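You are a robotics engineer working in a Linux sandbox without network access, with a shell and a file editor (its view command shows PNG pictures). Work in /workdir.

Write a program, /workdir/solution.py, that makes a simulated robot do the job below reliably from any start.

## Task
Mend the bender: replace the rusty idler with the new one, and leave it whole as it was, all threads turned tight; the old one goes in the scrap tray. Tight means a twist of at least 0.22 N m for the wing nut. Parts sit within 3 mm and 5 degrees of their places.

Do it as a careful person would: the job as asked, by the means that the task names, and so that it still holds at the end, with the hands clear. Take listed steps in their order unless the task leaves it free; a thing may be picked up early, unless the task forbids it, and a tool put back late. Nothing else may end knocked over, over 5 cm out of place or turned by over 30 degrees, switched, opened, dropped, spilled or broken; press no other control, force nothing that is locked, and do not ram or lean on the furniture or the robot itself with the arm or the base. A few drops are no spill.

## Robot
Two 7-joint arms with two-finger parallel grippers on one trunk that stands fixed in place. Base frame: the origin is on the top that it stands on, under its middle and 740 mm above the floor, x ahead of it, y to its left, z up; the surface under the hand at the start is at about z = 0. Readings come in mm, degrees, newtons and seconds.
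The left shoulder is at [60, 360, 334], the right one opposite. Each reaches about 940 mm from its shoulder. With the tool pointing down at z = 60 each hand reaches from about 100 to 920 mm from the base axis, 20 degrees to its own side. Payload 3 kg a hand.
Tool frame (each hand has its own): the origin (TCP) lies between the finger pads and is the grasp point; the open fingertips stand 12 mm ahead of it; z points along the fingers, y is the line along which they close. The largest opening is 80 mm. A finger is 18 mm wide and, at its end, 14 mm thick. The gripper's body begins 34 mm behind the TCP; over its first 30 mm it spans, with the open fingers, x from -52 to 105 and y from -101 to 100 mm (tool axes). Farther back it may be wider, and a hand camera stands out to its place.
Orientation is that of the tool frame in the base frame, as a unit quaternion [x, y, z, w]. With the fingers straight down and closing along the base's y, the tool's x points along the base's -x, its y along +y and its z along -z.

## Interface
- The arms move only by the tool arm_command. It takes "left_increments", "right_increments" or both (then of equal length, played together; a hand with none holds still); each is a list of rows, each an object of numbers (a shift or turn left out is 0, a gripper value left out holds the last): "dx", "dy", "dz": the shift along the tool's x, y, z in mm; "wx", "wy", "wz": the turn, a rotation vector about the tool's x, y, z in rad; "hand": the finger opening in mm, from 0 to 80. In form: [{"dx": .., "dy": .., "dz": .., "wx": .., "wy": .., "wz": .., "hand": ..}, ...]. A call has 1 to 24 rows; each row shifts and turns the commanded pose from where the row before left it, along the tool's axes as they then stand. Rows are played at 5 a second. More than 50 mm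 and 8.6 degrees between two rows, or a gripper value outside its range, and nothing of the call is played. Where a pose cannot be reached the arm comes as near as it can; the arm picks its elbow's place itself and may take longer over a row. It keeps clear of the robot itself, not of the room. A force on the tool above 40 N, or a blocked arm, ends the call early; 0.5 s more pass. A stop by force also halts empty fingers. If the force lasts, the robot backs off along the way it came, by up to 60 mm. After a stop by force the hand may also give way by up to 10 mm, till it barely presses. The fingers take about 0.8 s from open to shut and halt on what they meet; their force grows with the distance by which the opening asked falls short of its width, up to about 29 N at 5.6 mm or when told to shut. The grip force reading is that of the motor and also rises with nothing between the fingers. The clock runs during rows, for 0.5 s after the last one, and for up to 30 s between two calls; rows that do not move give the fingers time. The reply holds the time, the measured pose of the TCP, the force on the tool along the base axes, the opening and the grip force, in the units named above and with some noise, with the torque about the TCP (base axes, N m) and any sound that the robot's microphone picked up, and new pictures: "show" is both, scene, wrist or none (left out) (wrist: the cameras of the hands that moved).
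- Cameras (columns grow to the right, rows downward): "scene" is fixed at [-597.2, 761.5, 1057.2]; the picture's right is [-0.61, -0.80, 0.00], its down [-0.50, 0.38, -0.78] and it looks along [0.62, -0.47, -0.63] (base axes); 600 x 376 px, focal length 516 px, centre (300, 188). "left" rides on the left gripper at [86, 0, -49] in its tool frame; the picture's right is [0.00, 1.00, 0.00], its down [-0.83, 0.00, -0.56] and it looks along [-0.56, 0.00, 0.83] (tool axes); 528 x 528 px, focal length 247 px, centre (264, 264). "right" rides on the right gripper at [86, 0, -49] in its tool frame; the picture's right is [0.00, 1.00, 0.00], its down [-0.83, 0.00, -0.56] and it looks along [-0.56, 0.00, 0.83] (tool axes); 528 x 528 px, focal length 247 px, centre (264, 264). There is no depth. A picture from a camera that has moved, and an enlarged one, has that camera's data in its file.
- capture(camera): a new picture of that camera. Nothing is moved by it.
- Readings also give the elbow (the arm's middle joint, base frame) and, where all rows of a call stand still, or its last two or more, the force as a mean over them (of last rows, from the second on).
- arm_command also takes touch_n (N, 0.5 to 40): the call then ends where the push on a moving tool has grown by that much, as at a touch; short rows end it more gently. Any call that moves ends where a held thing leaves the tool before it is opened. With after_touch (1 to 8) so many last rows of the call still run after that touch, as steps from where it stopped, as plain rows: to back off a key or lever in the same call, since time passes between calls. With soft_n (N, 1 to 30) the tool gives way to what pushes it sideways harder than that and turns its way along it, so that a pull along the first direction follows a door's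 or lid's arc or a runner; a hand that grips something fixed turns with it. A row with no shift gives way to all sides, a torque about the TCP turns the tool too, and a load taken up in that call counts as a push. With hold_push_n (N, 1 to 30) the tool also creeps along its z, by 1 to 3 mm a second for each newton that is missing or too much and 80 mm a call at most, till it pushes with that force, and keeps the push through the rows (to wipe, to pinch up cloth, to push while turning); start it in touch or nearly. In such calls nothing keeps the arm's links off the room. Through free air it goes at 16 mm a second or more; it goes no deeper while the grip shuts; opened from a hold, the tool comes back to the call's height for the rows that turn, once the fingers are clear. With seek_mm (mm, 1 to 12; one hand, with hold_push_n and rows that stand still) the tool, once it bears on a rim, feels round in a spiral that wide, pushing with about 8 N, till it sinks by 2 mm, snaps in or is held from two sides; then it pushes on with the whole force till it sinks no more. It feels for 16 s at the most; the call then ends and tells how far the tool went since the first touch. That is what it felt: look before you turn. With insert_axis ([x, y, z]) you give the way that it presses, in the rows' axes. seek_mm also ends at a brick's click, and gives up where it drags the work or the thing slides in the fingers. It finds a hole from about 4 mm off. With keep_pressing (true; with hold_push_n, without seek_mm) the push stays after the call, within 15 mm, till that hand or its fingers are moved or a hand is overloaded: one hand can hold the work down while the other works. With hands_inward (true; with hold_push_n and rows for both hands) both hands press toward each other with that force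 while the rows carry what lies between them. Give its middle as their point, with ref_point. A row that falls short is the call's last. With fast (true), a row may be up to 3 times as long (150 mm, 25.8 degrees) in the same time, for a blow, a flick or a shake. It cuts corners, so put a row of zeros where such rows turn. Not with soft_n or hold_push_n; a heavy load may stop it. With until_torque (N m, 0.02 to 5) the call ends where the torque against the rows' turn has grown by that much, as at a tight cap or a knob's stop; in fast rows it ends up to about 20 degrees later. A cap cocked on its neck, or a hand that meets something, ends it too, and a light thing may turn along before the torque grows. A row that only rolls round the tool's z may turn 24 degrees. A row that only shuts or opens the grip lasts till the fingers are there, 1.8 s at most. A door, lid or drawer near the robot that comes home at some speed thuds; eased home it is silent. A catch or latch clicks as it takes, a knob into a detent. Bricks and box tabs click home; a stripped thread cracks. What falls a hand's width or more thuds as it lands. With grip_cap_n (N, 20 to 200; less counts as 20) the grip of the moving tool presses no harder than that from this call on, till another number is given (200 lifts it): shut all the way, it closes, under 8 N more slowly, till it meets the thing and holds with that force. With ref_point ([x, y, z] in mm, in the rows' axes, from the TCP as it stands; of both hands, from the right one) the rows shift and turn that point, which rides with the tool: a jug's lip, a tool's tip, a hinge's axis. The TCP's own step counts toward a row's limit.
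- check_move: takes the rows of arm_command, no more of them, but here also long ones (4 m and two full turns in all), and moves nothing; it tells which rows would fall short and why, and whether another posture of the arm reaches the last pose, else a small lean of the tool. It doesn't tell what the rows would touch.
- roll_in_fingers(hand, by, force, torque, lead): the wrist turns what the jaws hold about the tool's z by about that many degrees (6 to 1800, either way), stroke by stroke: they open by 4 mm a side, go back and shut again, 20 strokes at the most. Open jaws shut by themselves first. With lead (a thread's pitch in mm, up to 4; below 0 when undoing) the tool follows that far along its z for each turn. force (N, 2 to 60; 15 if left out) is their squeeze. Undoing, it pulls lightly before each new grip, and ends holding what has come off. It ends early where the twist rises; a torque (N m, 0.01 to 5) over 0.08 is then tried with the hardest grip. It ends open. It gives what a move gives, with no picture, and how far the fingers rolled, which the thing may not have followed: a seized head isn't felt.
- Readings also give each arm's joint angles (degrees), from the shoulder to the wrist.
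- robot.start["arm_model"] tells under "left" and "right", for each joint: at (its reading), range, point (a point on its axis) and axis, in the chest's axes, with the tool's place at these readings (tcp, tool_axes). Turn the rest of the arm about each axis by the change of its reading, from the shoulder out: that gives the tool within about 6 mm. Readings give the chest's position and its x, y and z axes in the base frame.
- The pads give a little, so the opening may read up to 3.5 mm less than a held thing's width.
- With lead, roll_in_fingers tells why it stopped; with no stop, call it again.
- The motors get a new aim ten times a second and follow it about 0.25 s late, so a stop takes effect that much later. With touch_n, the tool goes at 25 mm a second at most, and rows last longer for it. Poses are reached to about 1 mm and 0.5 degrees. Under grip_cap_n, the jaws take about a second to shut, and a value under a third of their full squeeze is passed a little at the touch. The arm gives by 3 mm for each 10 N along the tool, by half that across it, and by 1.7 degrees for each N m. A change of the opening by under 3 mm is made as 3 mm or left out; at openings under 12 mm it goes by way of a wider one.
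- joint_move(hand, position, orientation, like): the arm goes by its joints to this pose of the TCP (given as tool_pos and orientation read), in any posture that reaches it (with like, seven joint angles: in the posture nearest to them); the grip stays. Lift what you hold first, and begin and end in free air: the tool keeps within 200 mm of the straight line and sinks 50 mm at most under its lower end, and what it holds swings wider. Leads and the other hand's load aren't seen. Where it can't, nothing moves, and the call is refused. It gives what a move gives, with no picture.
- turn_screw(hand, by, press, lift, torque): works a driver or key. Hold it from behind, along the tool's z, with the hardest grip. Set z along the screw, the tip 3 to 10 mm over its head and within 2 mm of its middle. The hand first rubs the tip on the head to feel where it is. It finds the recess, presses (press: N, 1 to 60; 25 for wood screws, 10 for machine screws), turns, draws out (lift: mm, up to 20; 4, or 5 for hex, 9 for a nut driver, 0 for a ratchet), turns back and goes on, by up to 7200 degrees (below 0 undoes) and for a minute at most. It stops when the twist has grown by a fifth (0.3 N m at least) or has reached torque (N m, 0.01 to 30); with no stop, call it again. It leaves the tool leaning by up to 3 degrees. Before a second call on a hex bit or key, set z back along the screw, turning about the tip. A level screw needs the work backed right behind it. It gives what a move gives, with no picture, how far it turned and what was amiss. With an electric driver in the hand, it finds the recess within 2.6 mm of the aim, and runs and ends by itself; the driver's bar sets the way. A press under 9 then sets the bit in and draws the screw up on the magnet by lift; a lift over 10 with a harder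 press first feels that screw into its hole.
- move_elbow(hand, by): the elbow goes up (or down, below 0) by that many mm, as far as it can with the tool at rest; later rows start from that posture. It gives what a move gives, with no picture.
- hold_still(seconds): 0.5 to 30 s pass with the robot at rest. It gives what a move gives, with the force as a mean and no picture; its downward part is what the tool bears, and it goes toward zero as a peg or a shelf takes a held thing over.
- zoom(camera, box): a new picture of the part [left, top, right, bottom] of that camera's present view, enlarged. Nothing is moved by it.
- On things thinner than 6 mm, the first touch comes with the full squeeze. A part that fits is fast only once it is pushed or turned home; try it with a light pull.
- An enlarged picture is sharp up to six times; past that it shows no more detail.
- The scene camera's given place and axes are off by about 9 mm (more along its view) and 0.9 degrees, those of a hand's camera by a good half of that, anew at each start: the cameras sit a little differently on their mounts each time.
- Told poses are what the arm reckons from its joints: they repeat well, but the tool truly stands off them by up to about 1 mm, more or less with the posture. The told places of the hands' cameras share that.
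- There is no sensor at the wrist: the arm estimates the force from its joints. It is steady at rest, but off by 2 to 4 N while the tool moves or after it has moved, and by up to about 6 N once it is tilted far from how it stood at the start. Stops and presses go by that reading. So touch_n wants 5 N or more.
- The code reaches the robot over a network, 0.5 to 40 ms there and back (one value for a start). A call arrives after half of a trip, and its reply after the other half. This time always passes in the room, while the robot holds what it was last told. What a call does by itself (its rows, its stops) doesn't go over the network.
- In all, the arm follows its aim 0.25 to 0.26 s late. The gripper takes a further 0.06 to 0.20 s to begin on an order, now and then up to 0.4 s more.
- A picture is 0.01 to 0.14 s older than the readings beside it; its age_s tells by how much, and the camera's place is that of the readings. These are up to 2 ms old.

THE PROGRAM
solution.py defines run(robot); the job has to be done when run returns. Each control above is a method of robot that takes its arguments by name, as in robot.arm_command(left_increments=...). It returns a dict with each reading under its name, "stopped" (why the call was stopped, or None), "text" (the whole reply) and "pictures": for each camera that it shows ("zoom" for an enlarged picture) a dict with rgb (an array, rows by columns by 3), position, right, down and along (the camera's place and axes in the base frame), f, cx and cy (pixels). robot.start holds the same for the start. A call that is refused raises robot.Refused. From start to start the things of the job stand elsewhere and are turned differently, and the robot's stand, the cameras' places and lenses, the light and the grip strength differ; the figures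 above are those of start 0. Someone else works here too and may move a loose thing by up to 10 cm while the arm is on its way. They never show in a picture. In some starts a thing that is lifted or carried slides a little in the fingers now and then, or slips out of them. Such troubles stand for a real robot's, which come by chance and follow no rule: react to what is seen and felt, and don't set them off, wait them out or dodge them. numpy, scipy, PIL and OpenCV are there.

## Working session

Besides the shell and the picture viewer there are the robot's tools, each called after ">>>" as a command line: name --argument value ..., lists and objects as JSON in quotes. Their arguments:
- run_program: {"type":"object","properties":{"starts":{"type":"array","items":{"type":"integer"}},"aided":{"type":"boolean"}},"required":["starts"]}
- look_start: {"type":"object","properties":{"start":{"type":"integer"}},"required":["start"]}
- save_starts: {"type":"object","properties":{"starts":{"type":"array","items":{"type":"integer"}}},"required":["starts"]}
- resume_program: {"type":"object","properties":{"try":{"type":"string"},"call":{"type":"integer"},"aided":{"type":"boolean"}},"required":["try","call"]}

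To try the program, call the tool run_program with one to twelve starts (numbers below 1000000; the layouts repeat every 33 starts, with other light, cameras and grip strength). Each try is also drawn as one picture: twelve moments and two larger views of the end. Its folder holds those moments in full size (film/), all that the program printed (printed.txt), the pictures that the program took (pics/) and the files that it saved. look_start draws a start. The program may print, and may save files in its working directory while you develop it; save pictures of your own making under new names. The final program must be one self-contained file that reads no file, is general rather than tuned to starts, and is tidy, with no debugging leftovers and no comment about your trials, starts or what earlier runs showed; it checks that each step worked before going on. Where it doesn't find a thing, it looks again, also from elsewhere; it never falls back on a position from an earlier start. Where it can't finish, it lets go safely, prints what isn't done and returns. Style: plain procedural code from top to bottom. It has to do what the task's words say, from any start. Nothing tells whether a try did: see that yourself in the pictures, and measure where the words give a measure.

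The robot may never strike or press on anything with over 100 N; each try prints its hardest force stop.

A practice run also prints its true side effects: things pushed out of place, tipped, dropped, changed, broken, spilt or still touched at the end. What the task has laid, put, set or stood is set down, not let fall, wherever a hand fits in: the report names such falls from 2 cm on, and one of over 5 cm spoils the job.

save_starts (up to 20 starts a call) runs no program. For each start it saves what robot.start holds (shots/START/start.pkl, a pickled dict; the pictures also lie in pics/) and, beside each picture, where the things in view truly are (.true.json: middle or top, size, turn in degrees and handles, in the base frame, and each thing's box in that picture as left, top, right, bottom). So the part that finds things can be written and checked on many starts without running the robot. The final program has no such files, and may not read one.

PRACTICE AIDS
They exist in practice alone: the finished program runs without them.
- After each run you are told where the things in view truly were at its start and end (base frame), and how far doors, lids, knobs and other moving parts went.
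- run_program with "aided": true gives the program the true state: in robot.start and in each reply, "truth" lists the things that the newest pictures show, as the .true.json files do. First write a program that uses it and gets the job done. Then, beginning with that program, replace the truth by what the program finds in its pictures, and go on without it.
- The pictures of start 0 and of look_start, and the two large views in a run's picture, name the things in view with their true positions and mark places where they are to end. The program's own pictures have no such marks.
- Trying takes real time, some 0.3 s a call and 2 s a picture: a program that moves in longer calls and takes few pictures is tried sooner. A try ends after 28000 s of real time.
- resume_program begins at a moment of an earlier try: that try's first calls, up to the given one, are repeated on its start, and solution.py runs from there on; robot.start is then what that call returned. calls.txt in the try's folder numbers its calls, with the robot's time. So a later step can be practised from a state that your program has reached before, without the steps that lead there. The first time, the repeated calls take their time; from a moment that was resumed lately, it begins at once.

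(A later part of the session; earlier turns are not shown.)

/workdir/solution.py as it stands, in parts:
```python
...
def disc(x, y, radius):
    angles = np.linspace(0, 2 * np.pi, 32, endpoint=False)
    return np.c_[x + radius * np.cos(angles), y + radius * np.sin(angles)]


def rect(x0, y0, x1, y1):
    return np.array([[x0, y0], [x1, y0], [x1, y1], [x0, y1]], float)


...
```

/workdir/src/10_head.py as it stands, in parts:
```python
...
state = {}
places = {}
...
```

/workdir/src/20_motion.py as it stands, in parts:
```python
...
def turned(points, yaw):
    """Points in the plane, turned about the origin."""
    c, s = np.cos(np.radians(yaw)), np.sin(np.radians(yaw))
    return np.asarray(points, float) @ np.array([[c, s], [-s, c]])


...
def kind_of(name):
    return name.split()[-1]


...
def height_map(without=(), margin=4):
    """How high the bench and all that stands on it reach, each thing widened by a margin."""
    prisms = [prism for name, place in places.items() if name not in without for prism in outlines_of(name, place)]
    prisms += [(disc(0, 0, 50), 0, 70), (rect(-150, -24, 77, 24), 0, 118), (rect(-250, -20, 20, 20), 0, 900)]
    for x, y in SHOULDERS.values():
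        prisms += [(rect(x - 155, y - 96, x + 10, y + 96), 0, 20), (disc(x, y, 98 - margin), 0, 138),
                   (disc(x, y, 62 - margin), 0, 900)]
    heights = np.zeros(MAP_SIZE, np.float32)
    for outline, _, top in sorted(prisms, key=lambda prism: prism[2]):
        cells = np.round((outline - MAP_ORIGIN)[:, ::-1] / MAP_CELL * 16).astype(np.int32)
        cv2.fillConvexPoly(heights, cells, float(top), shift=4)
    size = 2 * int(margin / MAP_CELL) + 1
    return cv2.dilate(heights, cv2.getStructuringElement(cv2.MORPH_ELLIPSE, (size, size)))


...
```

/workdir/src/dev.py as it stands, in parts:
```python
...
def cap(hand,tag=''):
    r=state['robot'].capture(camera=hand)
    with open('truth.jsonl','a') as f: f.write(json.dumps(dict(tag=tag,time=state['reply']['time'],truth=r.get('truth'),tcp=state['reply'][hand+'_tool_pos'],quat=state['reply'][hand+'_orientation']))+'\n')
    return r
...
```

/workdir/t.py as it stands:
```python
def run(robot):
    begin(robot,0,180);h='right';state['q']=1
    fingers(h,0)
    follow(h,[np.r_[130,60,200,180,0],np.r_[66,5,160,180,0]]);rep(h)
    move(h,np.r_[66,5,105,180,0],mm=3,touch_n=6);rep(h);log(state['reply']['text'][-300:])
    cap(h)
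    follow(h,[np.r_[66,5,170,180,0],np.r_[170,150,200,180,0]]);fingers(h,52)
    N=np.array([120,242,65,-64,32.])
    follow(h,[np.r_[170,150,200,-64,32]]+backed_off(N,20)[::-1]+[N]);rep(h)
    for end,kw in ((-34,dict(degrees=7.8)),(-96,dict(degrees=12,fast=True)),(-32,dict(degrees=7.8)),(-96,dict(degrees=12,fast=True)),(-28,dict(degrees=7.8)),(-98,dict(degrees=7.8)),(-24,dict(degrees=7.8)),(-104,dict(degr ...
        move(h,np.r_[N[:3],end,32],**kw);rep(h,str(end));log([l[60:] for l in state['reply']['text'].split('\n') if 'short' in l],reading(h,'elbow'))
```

```bash
cd /workdir && cat src/50_run.py src/dev.py src/aided.py t_aid.py mk.sh res.sh; cat off.py
```

```text
# ---------------------------------------------------------------- the job

RIGHT_GRIPS = [("right", tilt, 0) for tilt in (0, 20, -20, 32, -30)]
AWKWARD_GRIPS = RIGHT_GRIPS + [("right", -30, 7), ("right", 40, 0), ("right", 40, 7), ("right", -35, 7),
                               ("left", 0, 0), ("left", 32, 0), ("left", 48, 0)]


def pick_up(name, targets, grips=RIGHT_GRIPS):
    grip = choose_grip(name, targets, grips)
    if not grip:
        raise Setback(f"no grip reaches the {name}")
    log('grip', grip)
    take(grip)
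    lift_out()


def park(name):
    places.pop(f"room for the {name}", None)
    spots = free_spots(name)
    pick_up(name, spots)
    set_down(spots)
    state["parked"].add(name)


def park_nut(name, seat):
    unscrew(name, seat)
    lift_out()
    set_down(free_spots(name))
    state["parked"].add(name)


def pick_up_idler(name, targets):
    """Take an idler so that it can go to one of the targets, by way of a free spot if no one grip will do."""
    if not choose_grip(name, targets, RIGHT_GRIPS[:3]):
        spots = free_spots(name)
        if name == "new idler":
            stand_aside(places[name])
        pick_up(name, spots, AWKWARD_GRIPS)
        hand = state["held"]["hand"]
        set_down(spots)
        if name == "new idler":
            stand_aside(places["bender"] + [0, 92, 0, 0])
    pick_up(name, targets)


def scrap(name):
    tray = places["tray"]
    targets = [np.r_[tray[:2] + turned([x, y], tray[3]), 4, 0] for x in (0, 15, 26) for y in (0, 20, 40, -20)]
    pick_up_idler(name, targets)
    set_down(targets)


def fit(name, seat):
    if kind_of(name) == "idler":
        pick_up_idler(name, [seat])
    else:
        pick_up(name, [seat])
    slide_on(seat)
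    if name == "cap":
        for _ in range(8):
            guarded("right", shifted(here("right"), z=-2), mm=1)
            rep('right', ' press')
            if reading("right", "wrist_force")[2] > 28:
                break
    let_go(seat.copy())


def fit_nut(name, seat):
    pick_up(name, [], [("right", state["swing"][name][0], 0)])
    start_thread(name, seat)
    tighten(name, seat)


def job_steps():
    side = state["rusty side"]
    seats = {"cap": on_bender(16, 0, 92), "crank": on_bender(16, 0, 67), "plate": on_bender(16, 0, 47),
             "near nut": on_bender(0, -92, 53, 90), "far nut": on_bender(0, 92, 53, 90),
             "rusty idler": on_bender(-14, 42 * side, 16), "good idler": on_bender(-14, -42 * side, 16)}
    for name, seat in seats.items():
        places.setdefault(name, seat.copy())
    if places["plate"][2] > 5 and not state["parked"]:
        places["room for the plate"] = free_spots("plate")[0]
    return [(park, "cap"), (park, "crank"), (park_nut, "near nut", seats["near nut"]),
            (park_nut, "far nut", seats["far nut"]), (park, "plate"), (scrap, "rusty idler"),
            (fit, "new idler", seats["rusty idler"]), (fit, "plate", seats["plate"]),
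            (fit_nut, "far nut", seats["far nut"]), (fit_nut, "near nut", seats["near nut"]),
            (fit, "crank", seats["crank"]), (fit, "cap", seats["cap"])]
# ---- dev
np.set_printoptions(precision=1,suppress=True,linewidth=200)
import json
def log(*a):
    with open('log.txt','a') as f: print(*a,file=f)
def rep(hand,tag=''):
    r=state['reply']
    extra=[l[:110] for l in r['text'].split('\n') if not l.startswith(('time','left','right','chest','head pan','stopped','stops so far'))]
    log(tag,'%.0f'%r['time'],here(hand),'F',*r[hand+'_wrist_force'],'Tz',r[hand+'_torque'][2],'w',r[hand+'_width'],[round(v) for v in r[hand+'_joint angles']] if state.get('q') else '','STOP '+str(r['stopped'])[8:80] if r['stopped'] else '',extra or '')
def begin(robot,yl=0,yr=0):
    state.update(robot=robot,reply=robot.start,yaw={'left':yl,'right':yr})
    here('left');here('right')
def cap(hand,tag=''):
    r=state['robot'].capture(camera=hand)
    with open('truth.jsonl','a') as f: f.write(json.dumps(dict(tag=tag,time=state['reply']['time'],truth=r.get('truth'),tcp=state['reply'][hand+'_tool_pos'],quat=state['reply'][hand+'_orientation']))+'\n')
    return r
class Counted:
    def __init__(s,r,n=0): s.r=r;s.n=n;s.start=r.start;s.Refused=r.Refused
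    def __getattr__(s,k):
        f=getattr(s.r,k)
        def g(**kw):
            s.n+=1;return f(**kw)
        return g
def dump(i):
    import pickle
    d=dict(i=i,call=state['robot'].n,places=places,state={k:v for k,v in state.items() if k not in('robot',)})
    d['state']['reply']={k:v for k,v in state['reply'].items() if k not in('pictures','truth')}
    d['model']={k:state['robot'].start[k] for k in('arm_model','chest position')}
    pickle.dump(d,open('state_%02d.pkl'%i,'wb'))
def restore(robot,blob):
    import pickle,base64,zlib
    d=pickle.loads(zlib.decompress(base64.b64decode(blob)))
    state.update(d['state']);places.update(d['places']);state['robot']=Counted(robot,d['call'])
    robot.start.update(d['model'])
    return d['i']
# ---- aided stand-ins
def true_place(t):
    c=np.array(t['centre'],float);yaw=t['yaw'];z=t['foot_top_z'][0]
    if t['name']=='top plate': return np.r_[c[:2]+turned([14,0],yaw+90),z,yaw+90]
    if t['name']=='crank': return np.r_[c[:2]-turned([40.5 if z<5 else 39,0],yaw),z,yaw]
    if t['name'] in('scrap tray',): return np.r_[c[:2],0,yaw+90]
    if t['name']=='leaflet': return np.r_[c[:2],0,yaw+90]
    return np.r_[c[:2],z,yaw]
TN={'cap':'shaft cap','crank':'crank','plate':'top plate','near nut':'wing nut','far nut':'wing nut','new idler':'idler','rusty idler':'rusty idler'}
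def look_again(hand,name):
    r=cap(hand,name)
    ts=[t for t in r['truth'] if t['name']==TN[name] and t['foot_top_z'][0]<10]
    if not ts: raise Setback('not seen '+name)
    t=min(ts,key=lambda t:np.linalg.norm(true_place(t)[:2]-places[name][:2]))
    p=true_place(t);ch=p-places[name];ch[2]=0
    ch[3]=0 if HOLDS[kind_of(name)]['turns']==(None,) else wrap(ch[3],180 if kind_of(name)=='nut' else 360)
    log('look',name,places[name],p,'tilt',t['tilt'],ch)
    if np.abs(ch[:2]).max()<2 and abs(ch[3])<3 and name in state['parked']: return np.zeros(4)
    places[name]=places[name]+ch
    return ch
def survey():
    for h in ('left','right'):
        p=here(h);follow(h,[np.r_[p[:2],400,p[3:]]])
    follow('left',[np.array([380,520,450,0,0.]),np.array([250,700,450,30,0.])])
    stand_aside(np.array([120,240.]))
    follow('right',[np.array([330,-120,400,0,25.])]);T=cap('right','V1')['truth']
    follow('right',[np.array([330,230,400,0,25.])]);T+=cap('right','V2')['truth']
    T+=state['robot'].start['truth'];T=[t for t in T if 'centre' in t]
    get=lambda n:[true_place(t) for t in T if t['name']==n]
    p=get('top plate')[0];places['bender']=np.r_[p[:2]-[16,0],0,0]
    for d,z,yaw,tilt in (((40,0),200,0,20),((0,0),190,90,10),((-10,0),200,180,20)):
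        follow('right',[np.r_[places['bender'][:2]+d,z,yaw,tilt]]);T+=[t for t in cap('right','K')['truth'] if 'centre' in t]
    places['tray']=get('scrap tray')[0];places['leaflet']=get('leaflet')[0]
    for i,p in enumerate(get('rolled hoop')[:2]): places['%d hoop'%i]=p
    places['new idler']=[p for p in get('idler') if p[2]<5][0]
    bare=np.zeros(MAP_SIZE,bool);bare[:int((places['bender'][0]+400-MAP_ORIGIN[0])/2),:]=True
    state['bare bench']=bare
    state['rusty side']=-1
import time as _t
def run(robot):
    if BLOB: first=restore(robot,BLOB)
    else:
        first=0;begin(Counted(robot));state.update(held=None,swing={},parked=set(),q=1)
        survey()
    for i,(step,*args) in enumerate(job_steps()):
        if i<first: continue
        if i>=LAST: break
        dump(i);t0=_t.process_time()
        for k in range(3):
            try:
                step(*args);break
            except Setback as e:
                log('SETBACK',e);rep('right');print(step.__name__,args[0],str(e)[:100])
                if state['held'] or k==2: return
                fingers('right',60);move('right',shifted(here('right'),z=60))
        log('== done',i,step.__name__,args[0],'cpu %.1f'%(_t.process_time()-t0),'t',state['reply']['time'])
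    dump(i+1 if i<LAST else i);print('all done')
#!/bin/bash
cd /workdir; cat src/[0-9]*.py src/dev.py ${AID-src/aided.py} t.py > solution.py; python3 -c "import ast;ast.parse(open('solution.py').read())"
#!/bin/bash
# usage: res.sh harness [run step] [last]   -> builds solution.py, prints call to resume at
cd /workdir; python3 - "$@" <<'PY'
import sys,pickle,base64,zlib
h=sys.argv[1];blob=None;last=int(sys.argv[4]) if len(sys.argv)>4 else 99
if len(sys.argv)>3 and sys.argv[2]!='-':
    b=open('runs/%s/state_%02d.pkl'%(sys.argv[2],int(sys.argv[3])),'rb').read();print('resume',sys.argv[2],'call',pickle.loads(b)['call']);blob=base64.b64encode(zlib.compress(b)).decode()
open('t.py','w').write('BLOB=%r\nLAST=%d\n'%(blob,last)+open(h).read())
PY
./mk.sh
# offline planner check
import numpy as np
exec(open('/workdir/solution.py').read())
for C in ((120,150),(170,100),(170,0)):
    places.clear();places['bender']=np.r_[C,0,0.];places['plate']=on_bender(16,0,47)
    for n,y in(('near nut',-92),('far nut',92)): print(C,n,[(t,round(a),round(b)) for t,a,b in clear_yaws(n,on_bender(0,y,53,90))])
    del places['plate'];places['good idler']=on_bender(-14,42,16)
    for t in (0,20,-20,32): print('  idler',t,[round(p[3]) for p in poses_at('right','rusty idler',on_bender(-14,-42,16),height_maps('rusty idler'),t,None)])
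```

View /workdir/start0/pics/000_scene.png

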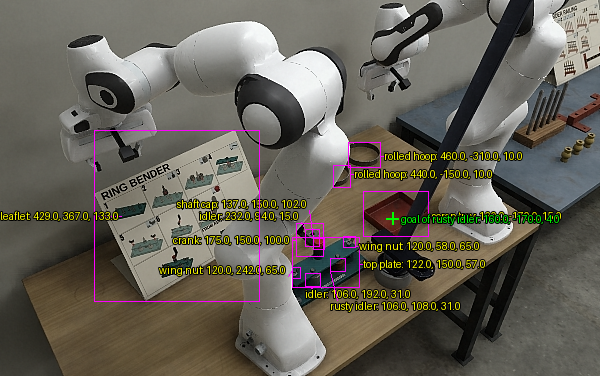

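```bash
cd /workdir && ls runs | tail -30; ls runs/026_start0 runs/026_start0/pics; cat last.sh mont.py dev.py; tail -50 runs/026_start0/log.txt | cut -c1-220
```

```text
004_start3
005_start3
006_start9
007_start16
008_start16
009_start17
010_start17
011_start17
012_start17
013_start17
014_start17
015_start17
016_start17
017_start15
018_start17
019_start0
020_start0
021_start17
022_start17
023_start17
024_start1
024_start24
025_start1
025_start16
025_start24
025_start30
026_start0
027_start0
028_start0
029_start0
runs/026_start0:
calls.txt
film
film.png
log.txt
pics
printed.txt
solution.py
truth.jsonl

runs/026_start0/pics:
000_left.json
000_left.png
000_right.json
000_right.png
000_scene.json
000_scene.png
008_right.json
008_right.png
010_right.json
010_right.png
012_right.json
012_right.png
015_right.json
015_right.png
017_right.json
017_right.png
574_right.json
574_right.png
#!/bin/bash
# usage: last.sh [cols scale]  -> prints log, montage of zooms
d=$(ls -d /workdir/runs/*/ | tail -1); echo $d
[ -f $d/log.txt ] && cat $d/log.txt | cut -c1-220
ls $d/pics/*zoom.png >/dev/null 2>&1 && python3 /workdir/mont.py ${1:-4} ${2:-0.8} $d/pics/*zoom.png
import sys
from PIL import Image
def mont(files,out,cols=3,scale=1):
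    ims=[Image.open(f).convert('RGB') for f in files]
    if scale!=1: ims=[i.resize((int(i.width*scale),int(i.height*scale)),Image.LANCZOS) for i in ims]
    w=max(i.width for i in ims);h=max(i.height for i in ims)
    rows=(len(ims)+cols-1)//cols
    W=Image.new('RGB',(w*min(cols,len(ims)),h*rows))
    for k,i in enumerate(ims): W.paste(i,((k%cols)*w,(k//cols)*h))
    W.save(out)
if __name__=='__main__':
    mont(sys.argv[3:],'/tmp/m.png',int(sys.argv[1]),float(sys.argv[2]))
import json,glob,numpy as np
from PIL import Image
np.set_printoptions(precision=1,suppress=True,linewidth=160)
def load(f):
    d=json.load(open(f[:-4]+'.json'))
    d={k:(np.array(v,float) if isinstance(v,list) else v) for k,v in d.items()}
    d['rgb']=np.array(Image.open(f).convert('RGB'));return d
def ray(p,u,v): return p['along']+p['right']*(u-p['cx'])/p['f']+p['down']*(v-p['cy'])/p['f']
def hit(p,u,v,axis,val):
    r=ray(p,u,v);return p['position']+r*(val-p['position'][axis])/r[axis]
undo 64 57.1 517 [120.1 241.8  69.  324.5  31.5] F 6.7 -0.1 2.2 Tz -0.15 w 15.9   
undo 40 57.2 524 [120.1 241.6  68.5 324.5  31.9] F 3.9 3.5 -0.3 Tz 0.03 w 15.9   
undo 64 57.4 533 [120.4 241.6  69.6 324.4  31.6] F 6.7 -0.4 -0.6 Tz -0.07 w 38.4   
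undo 64 57.6 541 [120.4 241.3  70.1 324.1  31.5] F 9.5 -0.2 0.0 Tz 0.03 w 15.9   
undo 41 57.8 548 [120.3 241.7  70.3 324.5  31.8] F 5.0 0.1 1.0 Tz 0.06 w 15.8   
undo 64 58.0 557 [120.2 242.   69.5 324.3  31.8] F 8.2 0.8 -0.1 Tz -0.1 w 38.2   
undo 64 58.2 565 [119.9 241.8  71.2 324.3  31.7] F 9.7 2.4 -0.1 Tz -0.13 w 15.9   
  pull 0.1 566 [120.  241.8  71.4 324.2  31.8] F 9.2 2.0 -8.6 Tz -0.12 w 15.9   
undo 41 58.4 574 [120.6 241.7  70.1 324.6  31.5] F 1.8 0.2 -1.7 Tz -0.02 w 15.9   
  pull 0.1 575 [120.6 241.7  70.2 324.6  31.5] F 3.7 5.4 -10.3 Tz -0.01 w 15.9   
undo 64 58.6 585 [120.3 241.7  71.1 324.3  31.8] F 5.9 3.0 -0.2 Tz 0.03 w 38.4   
undo 64 58.8 594 [120.6 241.5  70.6 324.2  31.5] F 7.4 3.9 2.6 Tz 0.05 w 15.9   
  pull -0.0 594 [120.6 241.6  70.6 324.2  31.4] F 7.9 6.7 -5.8 Tz 0.03 w 15.9   
undo 42 59.0 602 [120.5 241.6  71.2 324.8  31.2] F 4.7 0.9 0.9 Tz 0.06 w 15.8   
  pull -0.0 603 [120.5 241.5  71.2 324.7  31.1] F 5.6 2.7 -7.2 Tz 0.06 w 15.8   
undo 64 59.2 613 [120.6 241.5  70.7 324.1  31.8] F 9.5 -2.8 2.3 Tz -0.06 w 38.4   
undo 64 59.4 621 [120.4 241.6  71.7 324.3  31.5] F 10.3 1.1 0.0 Tz -0.01 w 15.9   
  pull -0.0 622 [120.5 241.6  71.7 324.2  31.4] F 11.2 3.7 -7.7 Tz -0.01 w 15.9   
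undo 40 59.6 630 [120.2 241.8  71.9 324.6  31.5] F 1.8 -0.1 -0.2 Tz -0.07 w 15.8   
  pull 0.1 631 [120.2 241.8  72.  324.6  31.4] F 3.0 1.9 -8.2 Tz -0.05 w 15.8   
undo 64 59.8 640 [120.2 241.9  72.1 324.3  32.1] F 2.8 2.6 0.9 Tz -0.02 w 38.2   
undo 65 60.0 649 [120.4 241.4  72.1 324.5  31.9] F 6.0 1.2 -0.1 Tz 0.01 w 15.9   
  pull 0.1 650 [120.4 241.5  72.1 324.5  31.6] F 3.9 2.9 -9.8 Tz -0.03 w 15.9   
undo 40 60.1 658 [120.5 241.6  71.7 324.5  31.3] F 4.2 -1.9 1.4 Tz -0.06 w 15.9   
  pull -0.0 659 [120.5 241.5  71.7 324.6  31.3] F 4.5 0.7 -7.5 Tz -0.06 w 15.9   
undo 64 60.4 669 [120.3 241.9  73.5 324.2  31.5] F 6.7 -1.6 -0.2 Tz -0.11 w 38.4   
undo 65 60.6 677 [120.3 241.3  73.8 324.5  32. ] F 6.7 0.5 -0.5 Tz 0.05 w 15.9   
  pull 3.4 678 [115.4 240.7  77.2 324.6  32.2] F 1.0 -1.1 -0.8 Tz 0.1 w 15.9   
 lifted 681 [115.7 240.5  97.2 324.9  32.2] F 0.9 -1.8 -1.3 Tz -0.04 w 15.9   
set far nut gap 0.4 695 [315.3 -74.8  12.4  92.8  32.4] F -1.3 -1.7 4.7 Tz -0.01 w 15.9   
== done park_nut far nut cpu 0.6 t 696.8
grip {'name': 'plate', 'hand': 'right', 'tilt': 0, 'back': 0, 'turn': 90, 'pose': array([136., 150.,  64.,  90.,   0.])}
took plate 706 [136.1 149.9  64.1  89.9   0.2] F -0.3 -2.6 2.2 Tz 0.1 w 26.7   
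 lifted 710 [136.  149.2 128.3  89.9   0.2] F -0.1 -1.3 -6.2 Tz -0.1 w 26.7   
set plate gap 5.2 724 [ 391.1 -420.    22.2  180.     0.2] F -1.8 -2.2 -0.3 Tz 0.05 w 26.4   
== done park plate cpu 0.2 t 727.8
grip {'name': 'rusty idler', 'hand': 'right', 'tilt': 20, 'back': 0, 'turn': None, 'pose': array([106. , 108. ,  31. , 259.4,  20. ])}
SETBACK the right hand did not get through: stopped in row 1 (right hand): the arm was blocked (arm near the robot's body); the commanded pose is now the measured one
 739 [104.1  93.7 123.4 259.4  19.7] F -0.8 -2.1 1.4 Tz 0.09 w 60.4  STOP in row 1 (right hand): the arm was blocked (arm near the robot's body);  
grip {'name': 'rusty idler', 'hand': 'right', 'tilt': 20, 'back': 0, 'turn': None, 'pose': array([106. , 108. ,  31. , 259.4,  20. ])}
took rusty idler 750 [106.1 108.2  31.3 259.4  19.8] F 0.6 -2.6 3.1 Tz 0.21 w 39.9   
 lifted 754 [105.9 108.2  86.1 259.3  19.7] F -0.6 -1.0 -2.8 Tz 0.11 w 39.9   
set rusty idler gap 0.0 769 [ 160.5 -169.6   19.    47.1   20. ] F -1.8 -1.1 2.5 Tz -0.06 w 39.9   
== done scrap rusty idler cpu 0.4 t 771.4
grip {'name': 'new idler', 'hand': 'right', 'tilt': 0, 'back': 0, 'turn': None, 'pose': array([232. ,  94. ,  15. , 134.3,   0. ])}
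look new idler [ 232.   94.    0. -100.] [ 232.   94.    0. -100.] tilt 0 [0. 0. 0. 0.]
took new idler 781 [231.9  93.7  14.8 133.8   0.1] F -0.6 -1.0 2.9 Tz 0.12 w 39.8   
 lifted 785 [231.8  93.5  69.1 133.8  -0. ] F -0.5 -0.4 -2.8 Tz -0.03 w 39.8   
SETBACK no way leads to a place for the new idler
 786 [231.8  93.  109.9 134.    0.1] F -1.2 -0.8 -2.0 Tz 0.09 w 39.8   
```

```bash
cd /workdir && python3 - <<'E'
s=open('src/20_motion.py').read()
s=s.replace("prisms += [(disc(0, 0, 50), 0, 70), (rect(-150, -24, 77, 24), 0, 118), (rect(-250, -20, 20, 20), 0, 900)]","prisms += [(disc(0, 0, 50), 0, 70), (rect(-250, -24, 26, 24), 0, 900)]")
s=s.replace("disc(x, y, 98 - margin)","disc(x, y, 104 - margin)")
open('src/20_motion.py','w').write(s)
E
./res.sh t_aid.py - ; python3 off.py; for r in 106 108; do sed "s/104 - margin/$r - margin/" solution.py > /tmp/s.py; sed 's#/workdir/solution.py#/tmp/s.py#' off.py > /tmp/off.py; python3 /tmp/off.py | head -2; done
```

```text
(120, 150) near nut [(0, 167, 241), (32, 21, 109), (32, -65, -3)]
(120, 150) far nut [(32, -97, -29)]
  idler 0 [99, 89, 259, 229, 239, 249, 269, 279]
  idler 20 [269, 279]
  idler -20 [99, 89]
  idler 32 []
(170, 100) near nut [(0, -22, 258), (32, 22, 138), (32, -96, -4)]
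(170, 100) far nut [(0, 60, 186), (32, -126, -22)]
  idler 0 [92, 102, 262, 232, 242, 252, 272, 222]
  idler 20 [252, 262, 272]
  idler -20 [92, 82, 72, 102]
  idler 32 []
(170, 0) near nut [(0, -27, 253), (32, 21, 123)]
(170, 0) far nut [(0, -19, 261), (32, 3, 175), (32, -123, -21)]
  idler 0 [98, 258, 88, 228, 238, 248]
  idler 20 []
  idler -20 []
  idler 32 []
(120, 150) near nut [(0, 167, 241), (32, 21, 109), (32, -65, -3)]
(120, 150) far nut [(32, -93, -35)]
(120, 150) near nut [(0, 167, 241), (32, 21, 109), (32, -65, -3)]
(120, 150) far nut [(32, -91, -35)]
```

```bash
cd /workdir && ls runs/018_start17/pics runs/025_start1/pics; grep -n "range\|== done" runs/026_start0/log.txt; python3 mont.py 3 1 runs/025_start1/pics/0*[1-9]_right.png runs/025_start1/pics/0[1-9]0_right.png runs/026_start0/pics/574_right.png
```

```text
runs/018_start17/pics:
295_right.json
295_right.png
296_zoom.json
296_zoom.png
299_right.json
299_right.png
300_zoom.json
300_zoom.png
305_right.json
305_right.png
306_zoom.json
306_zoom.png
314_right.json
314_right.png
315_zoom.json
315_zoom.png
317_right.json
317_right.png
318_zoom.json
318_zoom.png
320_right.json
320_right.png
321_zoom.json
321_zoom.png
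323_right.json
323_right.png
324_zoom.json
324_zoom.png

runs/025_start1/pics:
000_left.json
000_left.png
000_right.json
000_right.png
000_scene.json
000_scene.png
005_left.json
005_left.png
010_right.json
010_right.png
012_right.json
012_right.png
015_right.json
015_right.png
017_right.json
017_right.png
020_right.json
020_right.png
5:== done park cap cpu 0.1 t 44.3
10:== done park crank cpu 0.2 t 70.3
11:range 0 153.8315213759545 258.8315213759545 153.8315213759545 258.8315213759545
46:== done park_nut near nut cpu 0.4 t 340.2
47:range 32 246.308254157713 339.308254157713 246.308254157713 339.308254157713
98:== done park_nut far nut cpu 0.6 t 696.8
103:== done park plate cpu 0.2 t 727.8
111:== done scrap rusty idler cpu 0.4 t 771.4
```

View /tmp/m.png

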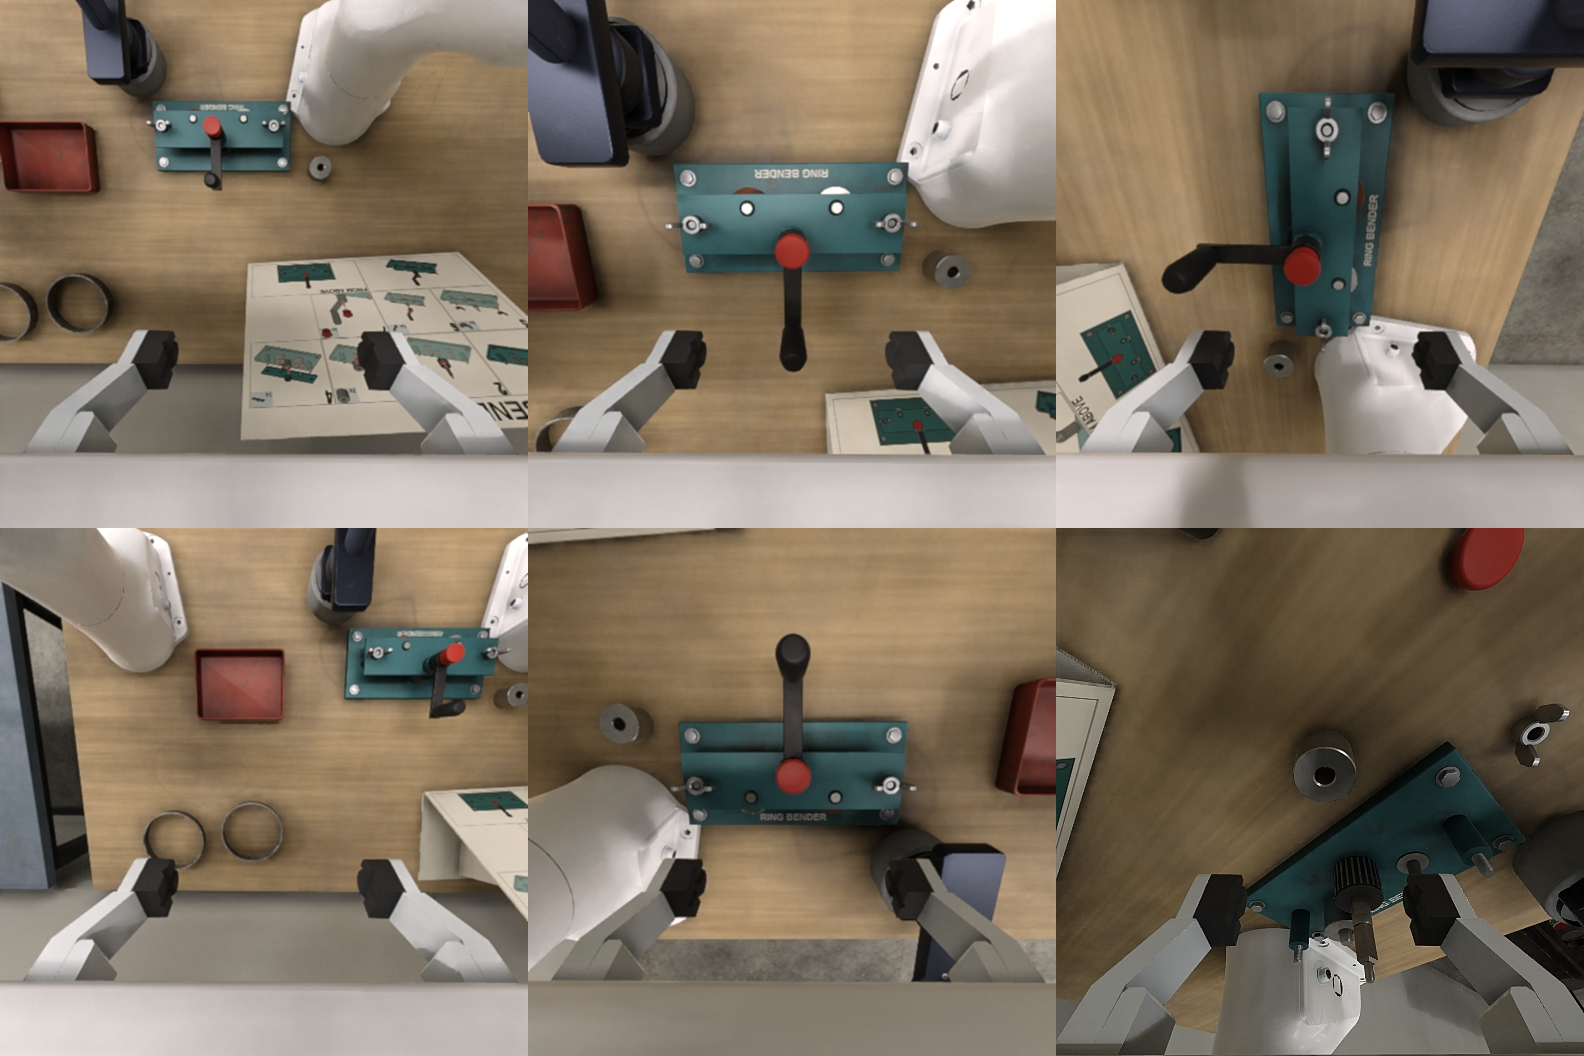

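```bash
cd /workdir && cat runs/018_start17/pics/296_zoom.json; python3 -c "
from PIL import Image;print(Image.open('runs/018_start17/pics/296_zoom.png').size)"
python3 - <<'E'
s=open('src/aided.py').read()
s=s.replace("""    r=cap(hand,name)
""","""    r=cap(hand,name)
    if kind_of(name)!='plate':
        p=r['pictures'][hand];d=places[name][:3]+[0,0,15]-p['position']
        if name=='crank': d=d+np.r_[turned([35,0],places[name][3]),10]
        u,v=[p[c]+p['f']*(d@p[a])/(d@p['along']) for c,a in(('cx','right'),('cy','down'))];h=130 if name=='crank' else 66
        u,v=np.clip([u,v],h,528-h)
        state['robot'].zoom(camera=hand,box=[int(u-h),int(v-h),int(u+h),int(v+h)])
""")
open('src/aided.py','w').write(s)
E
./res.sh t_aid.py -
```

```text
{"position": [186.0, -84.9, 174.2], "right": [-1.0, 0.0039, 0.0001], "down": [0.0032, 0.8239, 0.5667], "along": [0.0021, 0.5667, -0.8239], "f": 502.3, "cx": 211.2, "cy": 266.0, "age_s": 0.022}(528, 528)
```

>>> run_program --starts '[0,2,17,1]' --aided true

```text
start 0: the program ran to its end; ended at 563 s after 364 calls; force stops 0; side effects: rr nut0 is still touched; picture: runs/030_start0/film.png
truly, at the start (base frame, mm): idler middle [106.0, 192.0, 31.0], turned -90.0 degrees; idler middle [232.0, 94.0, 15.0], turned -100.0 degrees; top plate middle [122.0, 150.0, 57.0], turned -90.0 degrees; crank middle [175.0, 150.0, 100.0], turned 0.0 degrees; wing nut middle [120.0, 242.0, 65.0], turned -90.0 degrees; wing nut middle [120.0, 58.0, 65.0], turned -90.0 degrees; shaft cap middle [137.0, 150.0, 102.0], turned -90.0 degrees; rusty idler middle [106.0, 108.0, 31.0], turned -90.0 degrees; scrap tray top [160.0, -170.0, 4.0], turned -90.0 degrees; rolled hoop middle [460.0, -310.0, 10.0], turned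 -90.0 degrees; rolled hoop middle [440.0, -150.0, 10.0], turned -90.0 degrees; leaflet middle [429.0, 367.0, 133.0], turned -84.0 degrees; scrap tray middle [160.0, -170.0, 15.0], turned -90.0 degrees
truly, at the end (base frame, mm): idler middle [106.0, 192.0, 31.0], turned -90.0 degrees; drive roller middle [136.0, 150.0, 59.0], turned -90.0 degrees; top plate middle [121.0, 150.0, 57.0], turned -90.0 degrees; crank middle [315.0, -134.0, 30.0], turned -45.0 degrees; wing nut middle [158.0, 223.0, 160.0], turned -53.0 degrees; rusty idler middle [106.0, 108.0, 31.0], turned -90.0 degrees; scrap tray top [160.0, -170.0, 4.0], turned -90.0 degrees; leaflet middle [429.0, 367.0, 133.0], turned -84.0 degrees; scrap tray middle [160.0, -170.0, 15.0], turned -90.0 degrees
park_nut far nut no way leads to a place for the far nut

start 2: the program ran to its end; ended at 677 s after 491 calls; force stops 1, the hardest at 44 N; side effects: rr nut1 is still touched; picture: runs/030_start2/film.png
truly, at the start (base frame, mm): idler middle [156.0, 142.0, 31.0], turned -90.0 degrees; idler middle [218.0, 300.0, 15.0], turned -11.0 degrees; top plate middle [172.0, 100.0, 57.0], turned -90.0 degrees; crank middle [225.0, 100.0, 100.0], turned 0.0 degrees; wing nut middle [170.0, 192.0, 65.0], turned -90.0 degrees; wing nut middle [170.0, 8.0, 65.0], turned -90.0 degrees; shaft cap middle [187.0, 100.0, 102.0], turned -90.0 degrees; rusty idler middle [156.0, 58.0, 31.0], turned -90.0 degrees; scrap tray top [210.0, -220.0, 4.0], turned -90.0 degrees; leaflet middle [389.0, 169.0, 133.0], turned -90.0 degrees; rolled hoop middle [490.0, -200.0, 10.0], turned -90.0 degrees
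truly, at the end (base frame, mm): idler middle [156.0, 142.0, 31.0], turned -90.0 degrees; idler middle [218.0, 300.0, 15.0], turned -11.0 degrees; drive roller middle [186.0, 100.0, 59.0], turned -90.0 degrees; top plate middle [172.0, 100.0, 57.0], turned -90.0 degrees; crank middle [461.0, -315.0, 42.0], turned 0.0 degrees; wing nut middle [170.0, 192.0, 65.0], turned -90.0 degrees; wing nut middle [166.0, 5.0, 86.0], turned -1.0 degrees; shaft cap middle [255.0, -60.0, 10.0], turned 162.0 degrees; rusty idler middle [156.0, 58.0, 31.0], turned -90.0 degrees; scrap tray top [210.0, -220.0, 4.0], turned -90.0 degrees; scrap tray middle [210.0, -220.0, 15.0], turned -90.0 degrees; leaflet middle [407.0, 194.0, 133.0], turned -86.0 degrees; rolled hoop middle [490.0, -200.0, 10.0], turned -90.0 degrees
park_nut near nut the near nut does not come off
park_nut near nut the right hand did not get through: out of reach

start 17: the program ran to its end; ended at 31 s after 18 calls; force stops 1, the hardest at 524 N; side effects: none; picture: runs/030_start17/film.png
truly, at the start (base frame, mm): idler middle [156.0, 42.0, 31.0], turned -90.0 degrees; idler middle [102.0, 223.0, 15.0], turned -9.0 degrees; top plate middle [172.0, 0.0, 57.0], turned -90.0 degrees; crank middle [225.0, 0.0, 100.0], turned 0.0 degrees; shaft cap middle [187.0, 0.0, 102.0], turned -90.0 degrees; rusty idler middle [156.0, -42.0, 31.0], turned -90.0 degrees; scrap tray top [210.0, -320.0, 4.0], turned -90.0 degrees; leaflet middle [458.0, 242.0, 133.0], turned -105.0 degrees; rolled hoop middle [490.0, -300.0, 10.0], turned -90.0 degrees; rolled hoop middle [510.0, -460.0, 10.0], turned -90.0 degrees
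truly, at the end (base frame, mm): idler middle [156.0, 42.0, 31.0], turned -90.0 degrees; idler middle [102.0, 223.0, 15.0], turned -9.0 degrees; top plate middle [172.0, 0.0, 57.0], turned -90.0 degrees; crank middle [225.0, 0.0, 100.0], turned 0.0 degrees; wing nut middle [170.0, 92.0, 65.0], turned -90.0 degrees; wing nut middle [170.0, -92.0, 65.0], turned -90.0 degrees; shaft cap middle [187.0, 0.0, 102.0], turned -90.0 degrees; rusty idler middle [156.0, -42.0, 31.0], turned -90.0 degrees; scrap tray top [210.0, -320.0, 4.0], turned -90.0 degrees
park cap no grip reaches the cap
park cap no grip reaches the cap
park cap no grip reaches the cap

start 1: the program ran to its end; ended at 623 s after 414 calls; force stops 2, the hardest at 49 N; side effects: none; picture: runs/030_start1/film.png
truly, at the start (base frame, mm): idler middle [106.0, 192.0, 31.0], turned -90.0 degrees; idler middle [177.0, 328.0, 15.0], turned -70.0 degrees; top plate middle [122.0, 150.0, 57.0], turned -90.0 degrees; crank middle [175.0, 150.0, 100.0], turned 0.0 degrees; wing nut middle [120.0, 242.0, 65.0], turned -90.0 degrees; wing nut middle [120.0, 58.0, 65.0], turned -90.0 degrees; shaft cap middle [137.0, 150.0, 102.0], turned -90.0 degrees; rusty idler middle [106.0, 108.0, 31.0], turned -90.0 degrees; rolled hoop middle [460.0, -310.0, 10.0], turned -90.0 degrees; leaflet middle [441.0, 410.0, 133.0], turned -87.0 degrees; rolled hoop middle [440.0, -150.0, 10.0], turned -90.0 degrees; scrap tray middle [160.0, -170.0, 15.0], turned -90.0 degrees
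truly, at the end (base frame, mm): idler middle [106.0, 192.0, 31.0], turned -90.0 degrees; idler middle [177.0, 328.0, 15.0], turned -70.0 degrees; drive roller middle [136.0, 150.0, 59.0], turned -91.0 degrees; top plate middle [122.0, 150.0, 57.0], turned -90.0 degrees; crank middle [403.0, 59.0, 30.0], turned -1.0 degrees; wing nut middle [120.0, 242.0, 65.0], turned -90.0 degrees; rusty idler middle [106.0, 108.0, 31.0], turned -90.0 degrees; scrap tray top [160.0, -170.0, 4.0], turned -90.0 degrees; leaflet middle [441.0, 410.0, 133.0], turned -87.0 degrees; scrap tray middle [160.0, -170.0, 15.0], turned -90.0 degrees
park_nut near nut the hand met something at the near nut
park_nut far nut the far nut does not come off
park_nut far nut the far nut does not come off
park_nut far nut the far nut does not come off
```

```bash
cd /workdir; cat runs/030_start17/log.txt | cut -c1-260; cat runs/030_start17/calls.txt | cut -c1-200; cat runs/030_start17/printed.txt
```

```text
SETBACK no grip reaches the cap
 22 [160.1   0.6 200.5 180.1  19.9] F -2.6 0.4 -1.0 Tz 0.06 w 79.9 [52, -22, 31, 161, -16, 36, -87]  
SETBACK no grip reaches the cap
 27 [159.9   0.  260.4 179.8  19.8] F -2.9 -0.3 -2.3 Tz 0.09 w 59.8 [57, -30, 26, 159, -10, 46, -93]  
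SETBACK no grip reaches the cap
 31 [159.3   0.5 320.1 179.9  19.9] F -2.8 -0.7 -1.9 Tz 0.2 w 59.8 [59, -35, 23, 153, -8, 56, -98]  
1 0.9 s arm_command
2 1.9 s arm_command
3 6.7 s arm_command
4 8.5 s joint_move
5 11.0 s arm_command
6 11.0 s capture
7 13.3 s arm_command
8 13.3 s capture
9 15.6 s arm_command
10 15.7 s capture
11 18.6 s arm_command
12 18.6 s capture
13 21.5 s arm_command
14 21.5 s capture
15 25.7 s arm_command
16 26.6 s arm_command
17 30.4 s arm_command
18 31.3 s arm_command
park cap no grip reaches the cap
park cap no grip reaches the cap
park cap no grip reaches the cap
```

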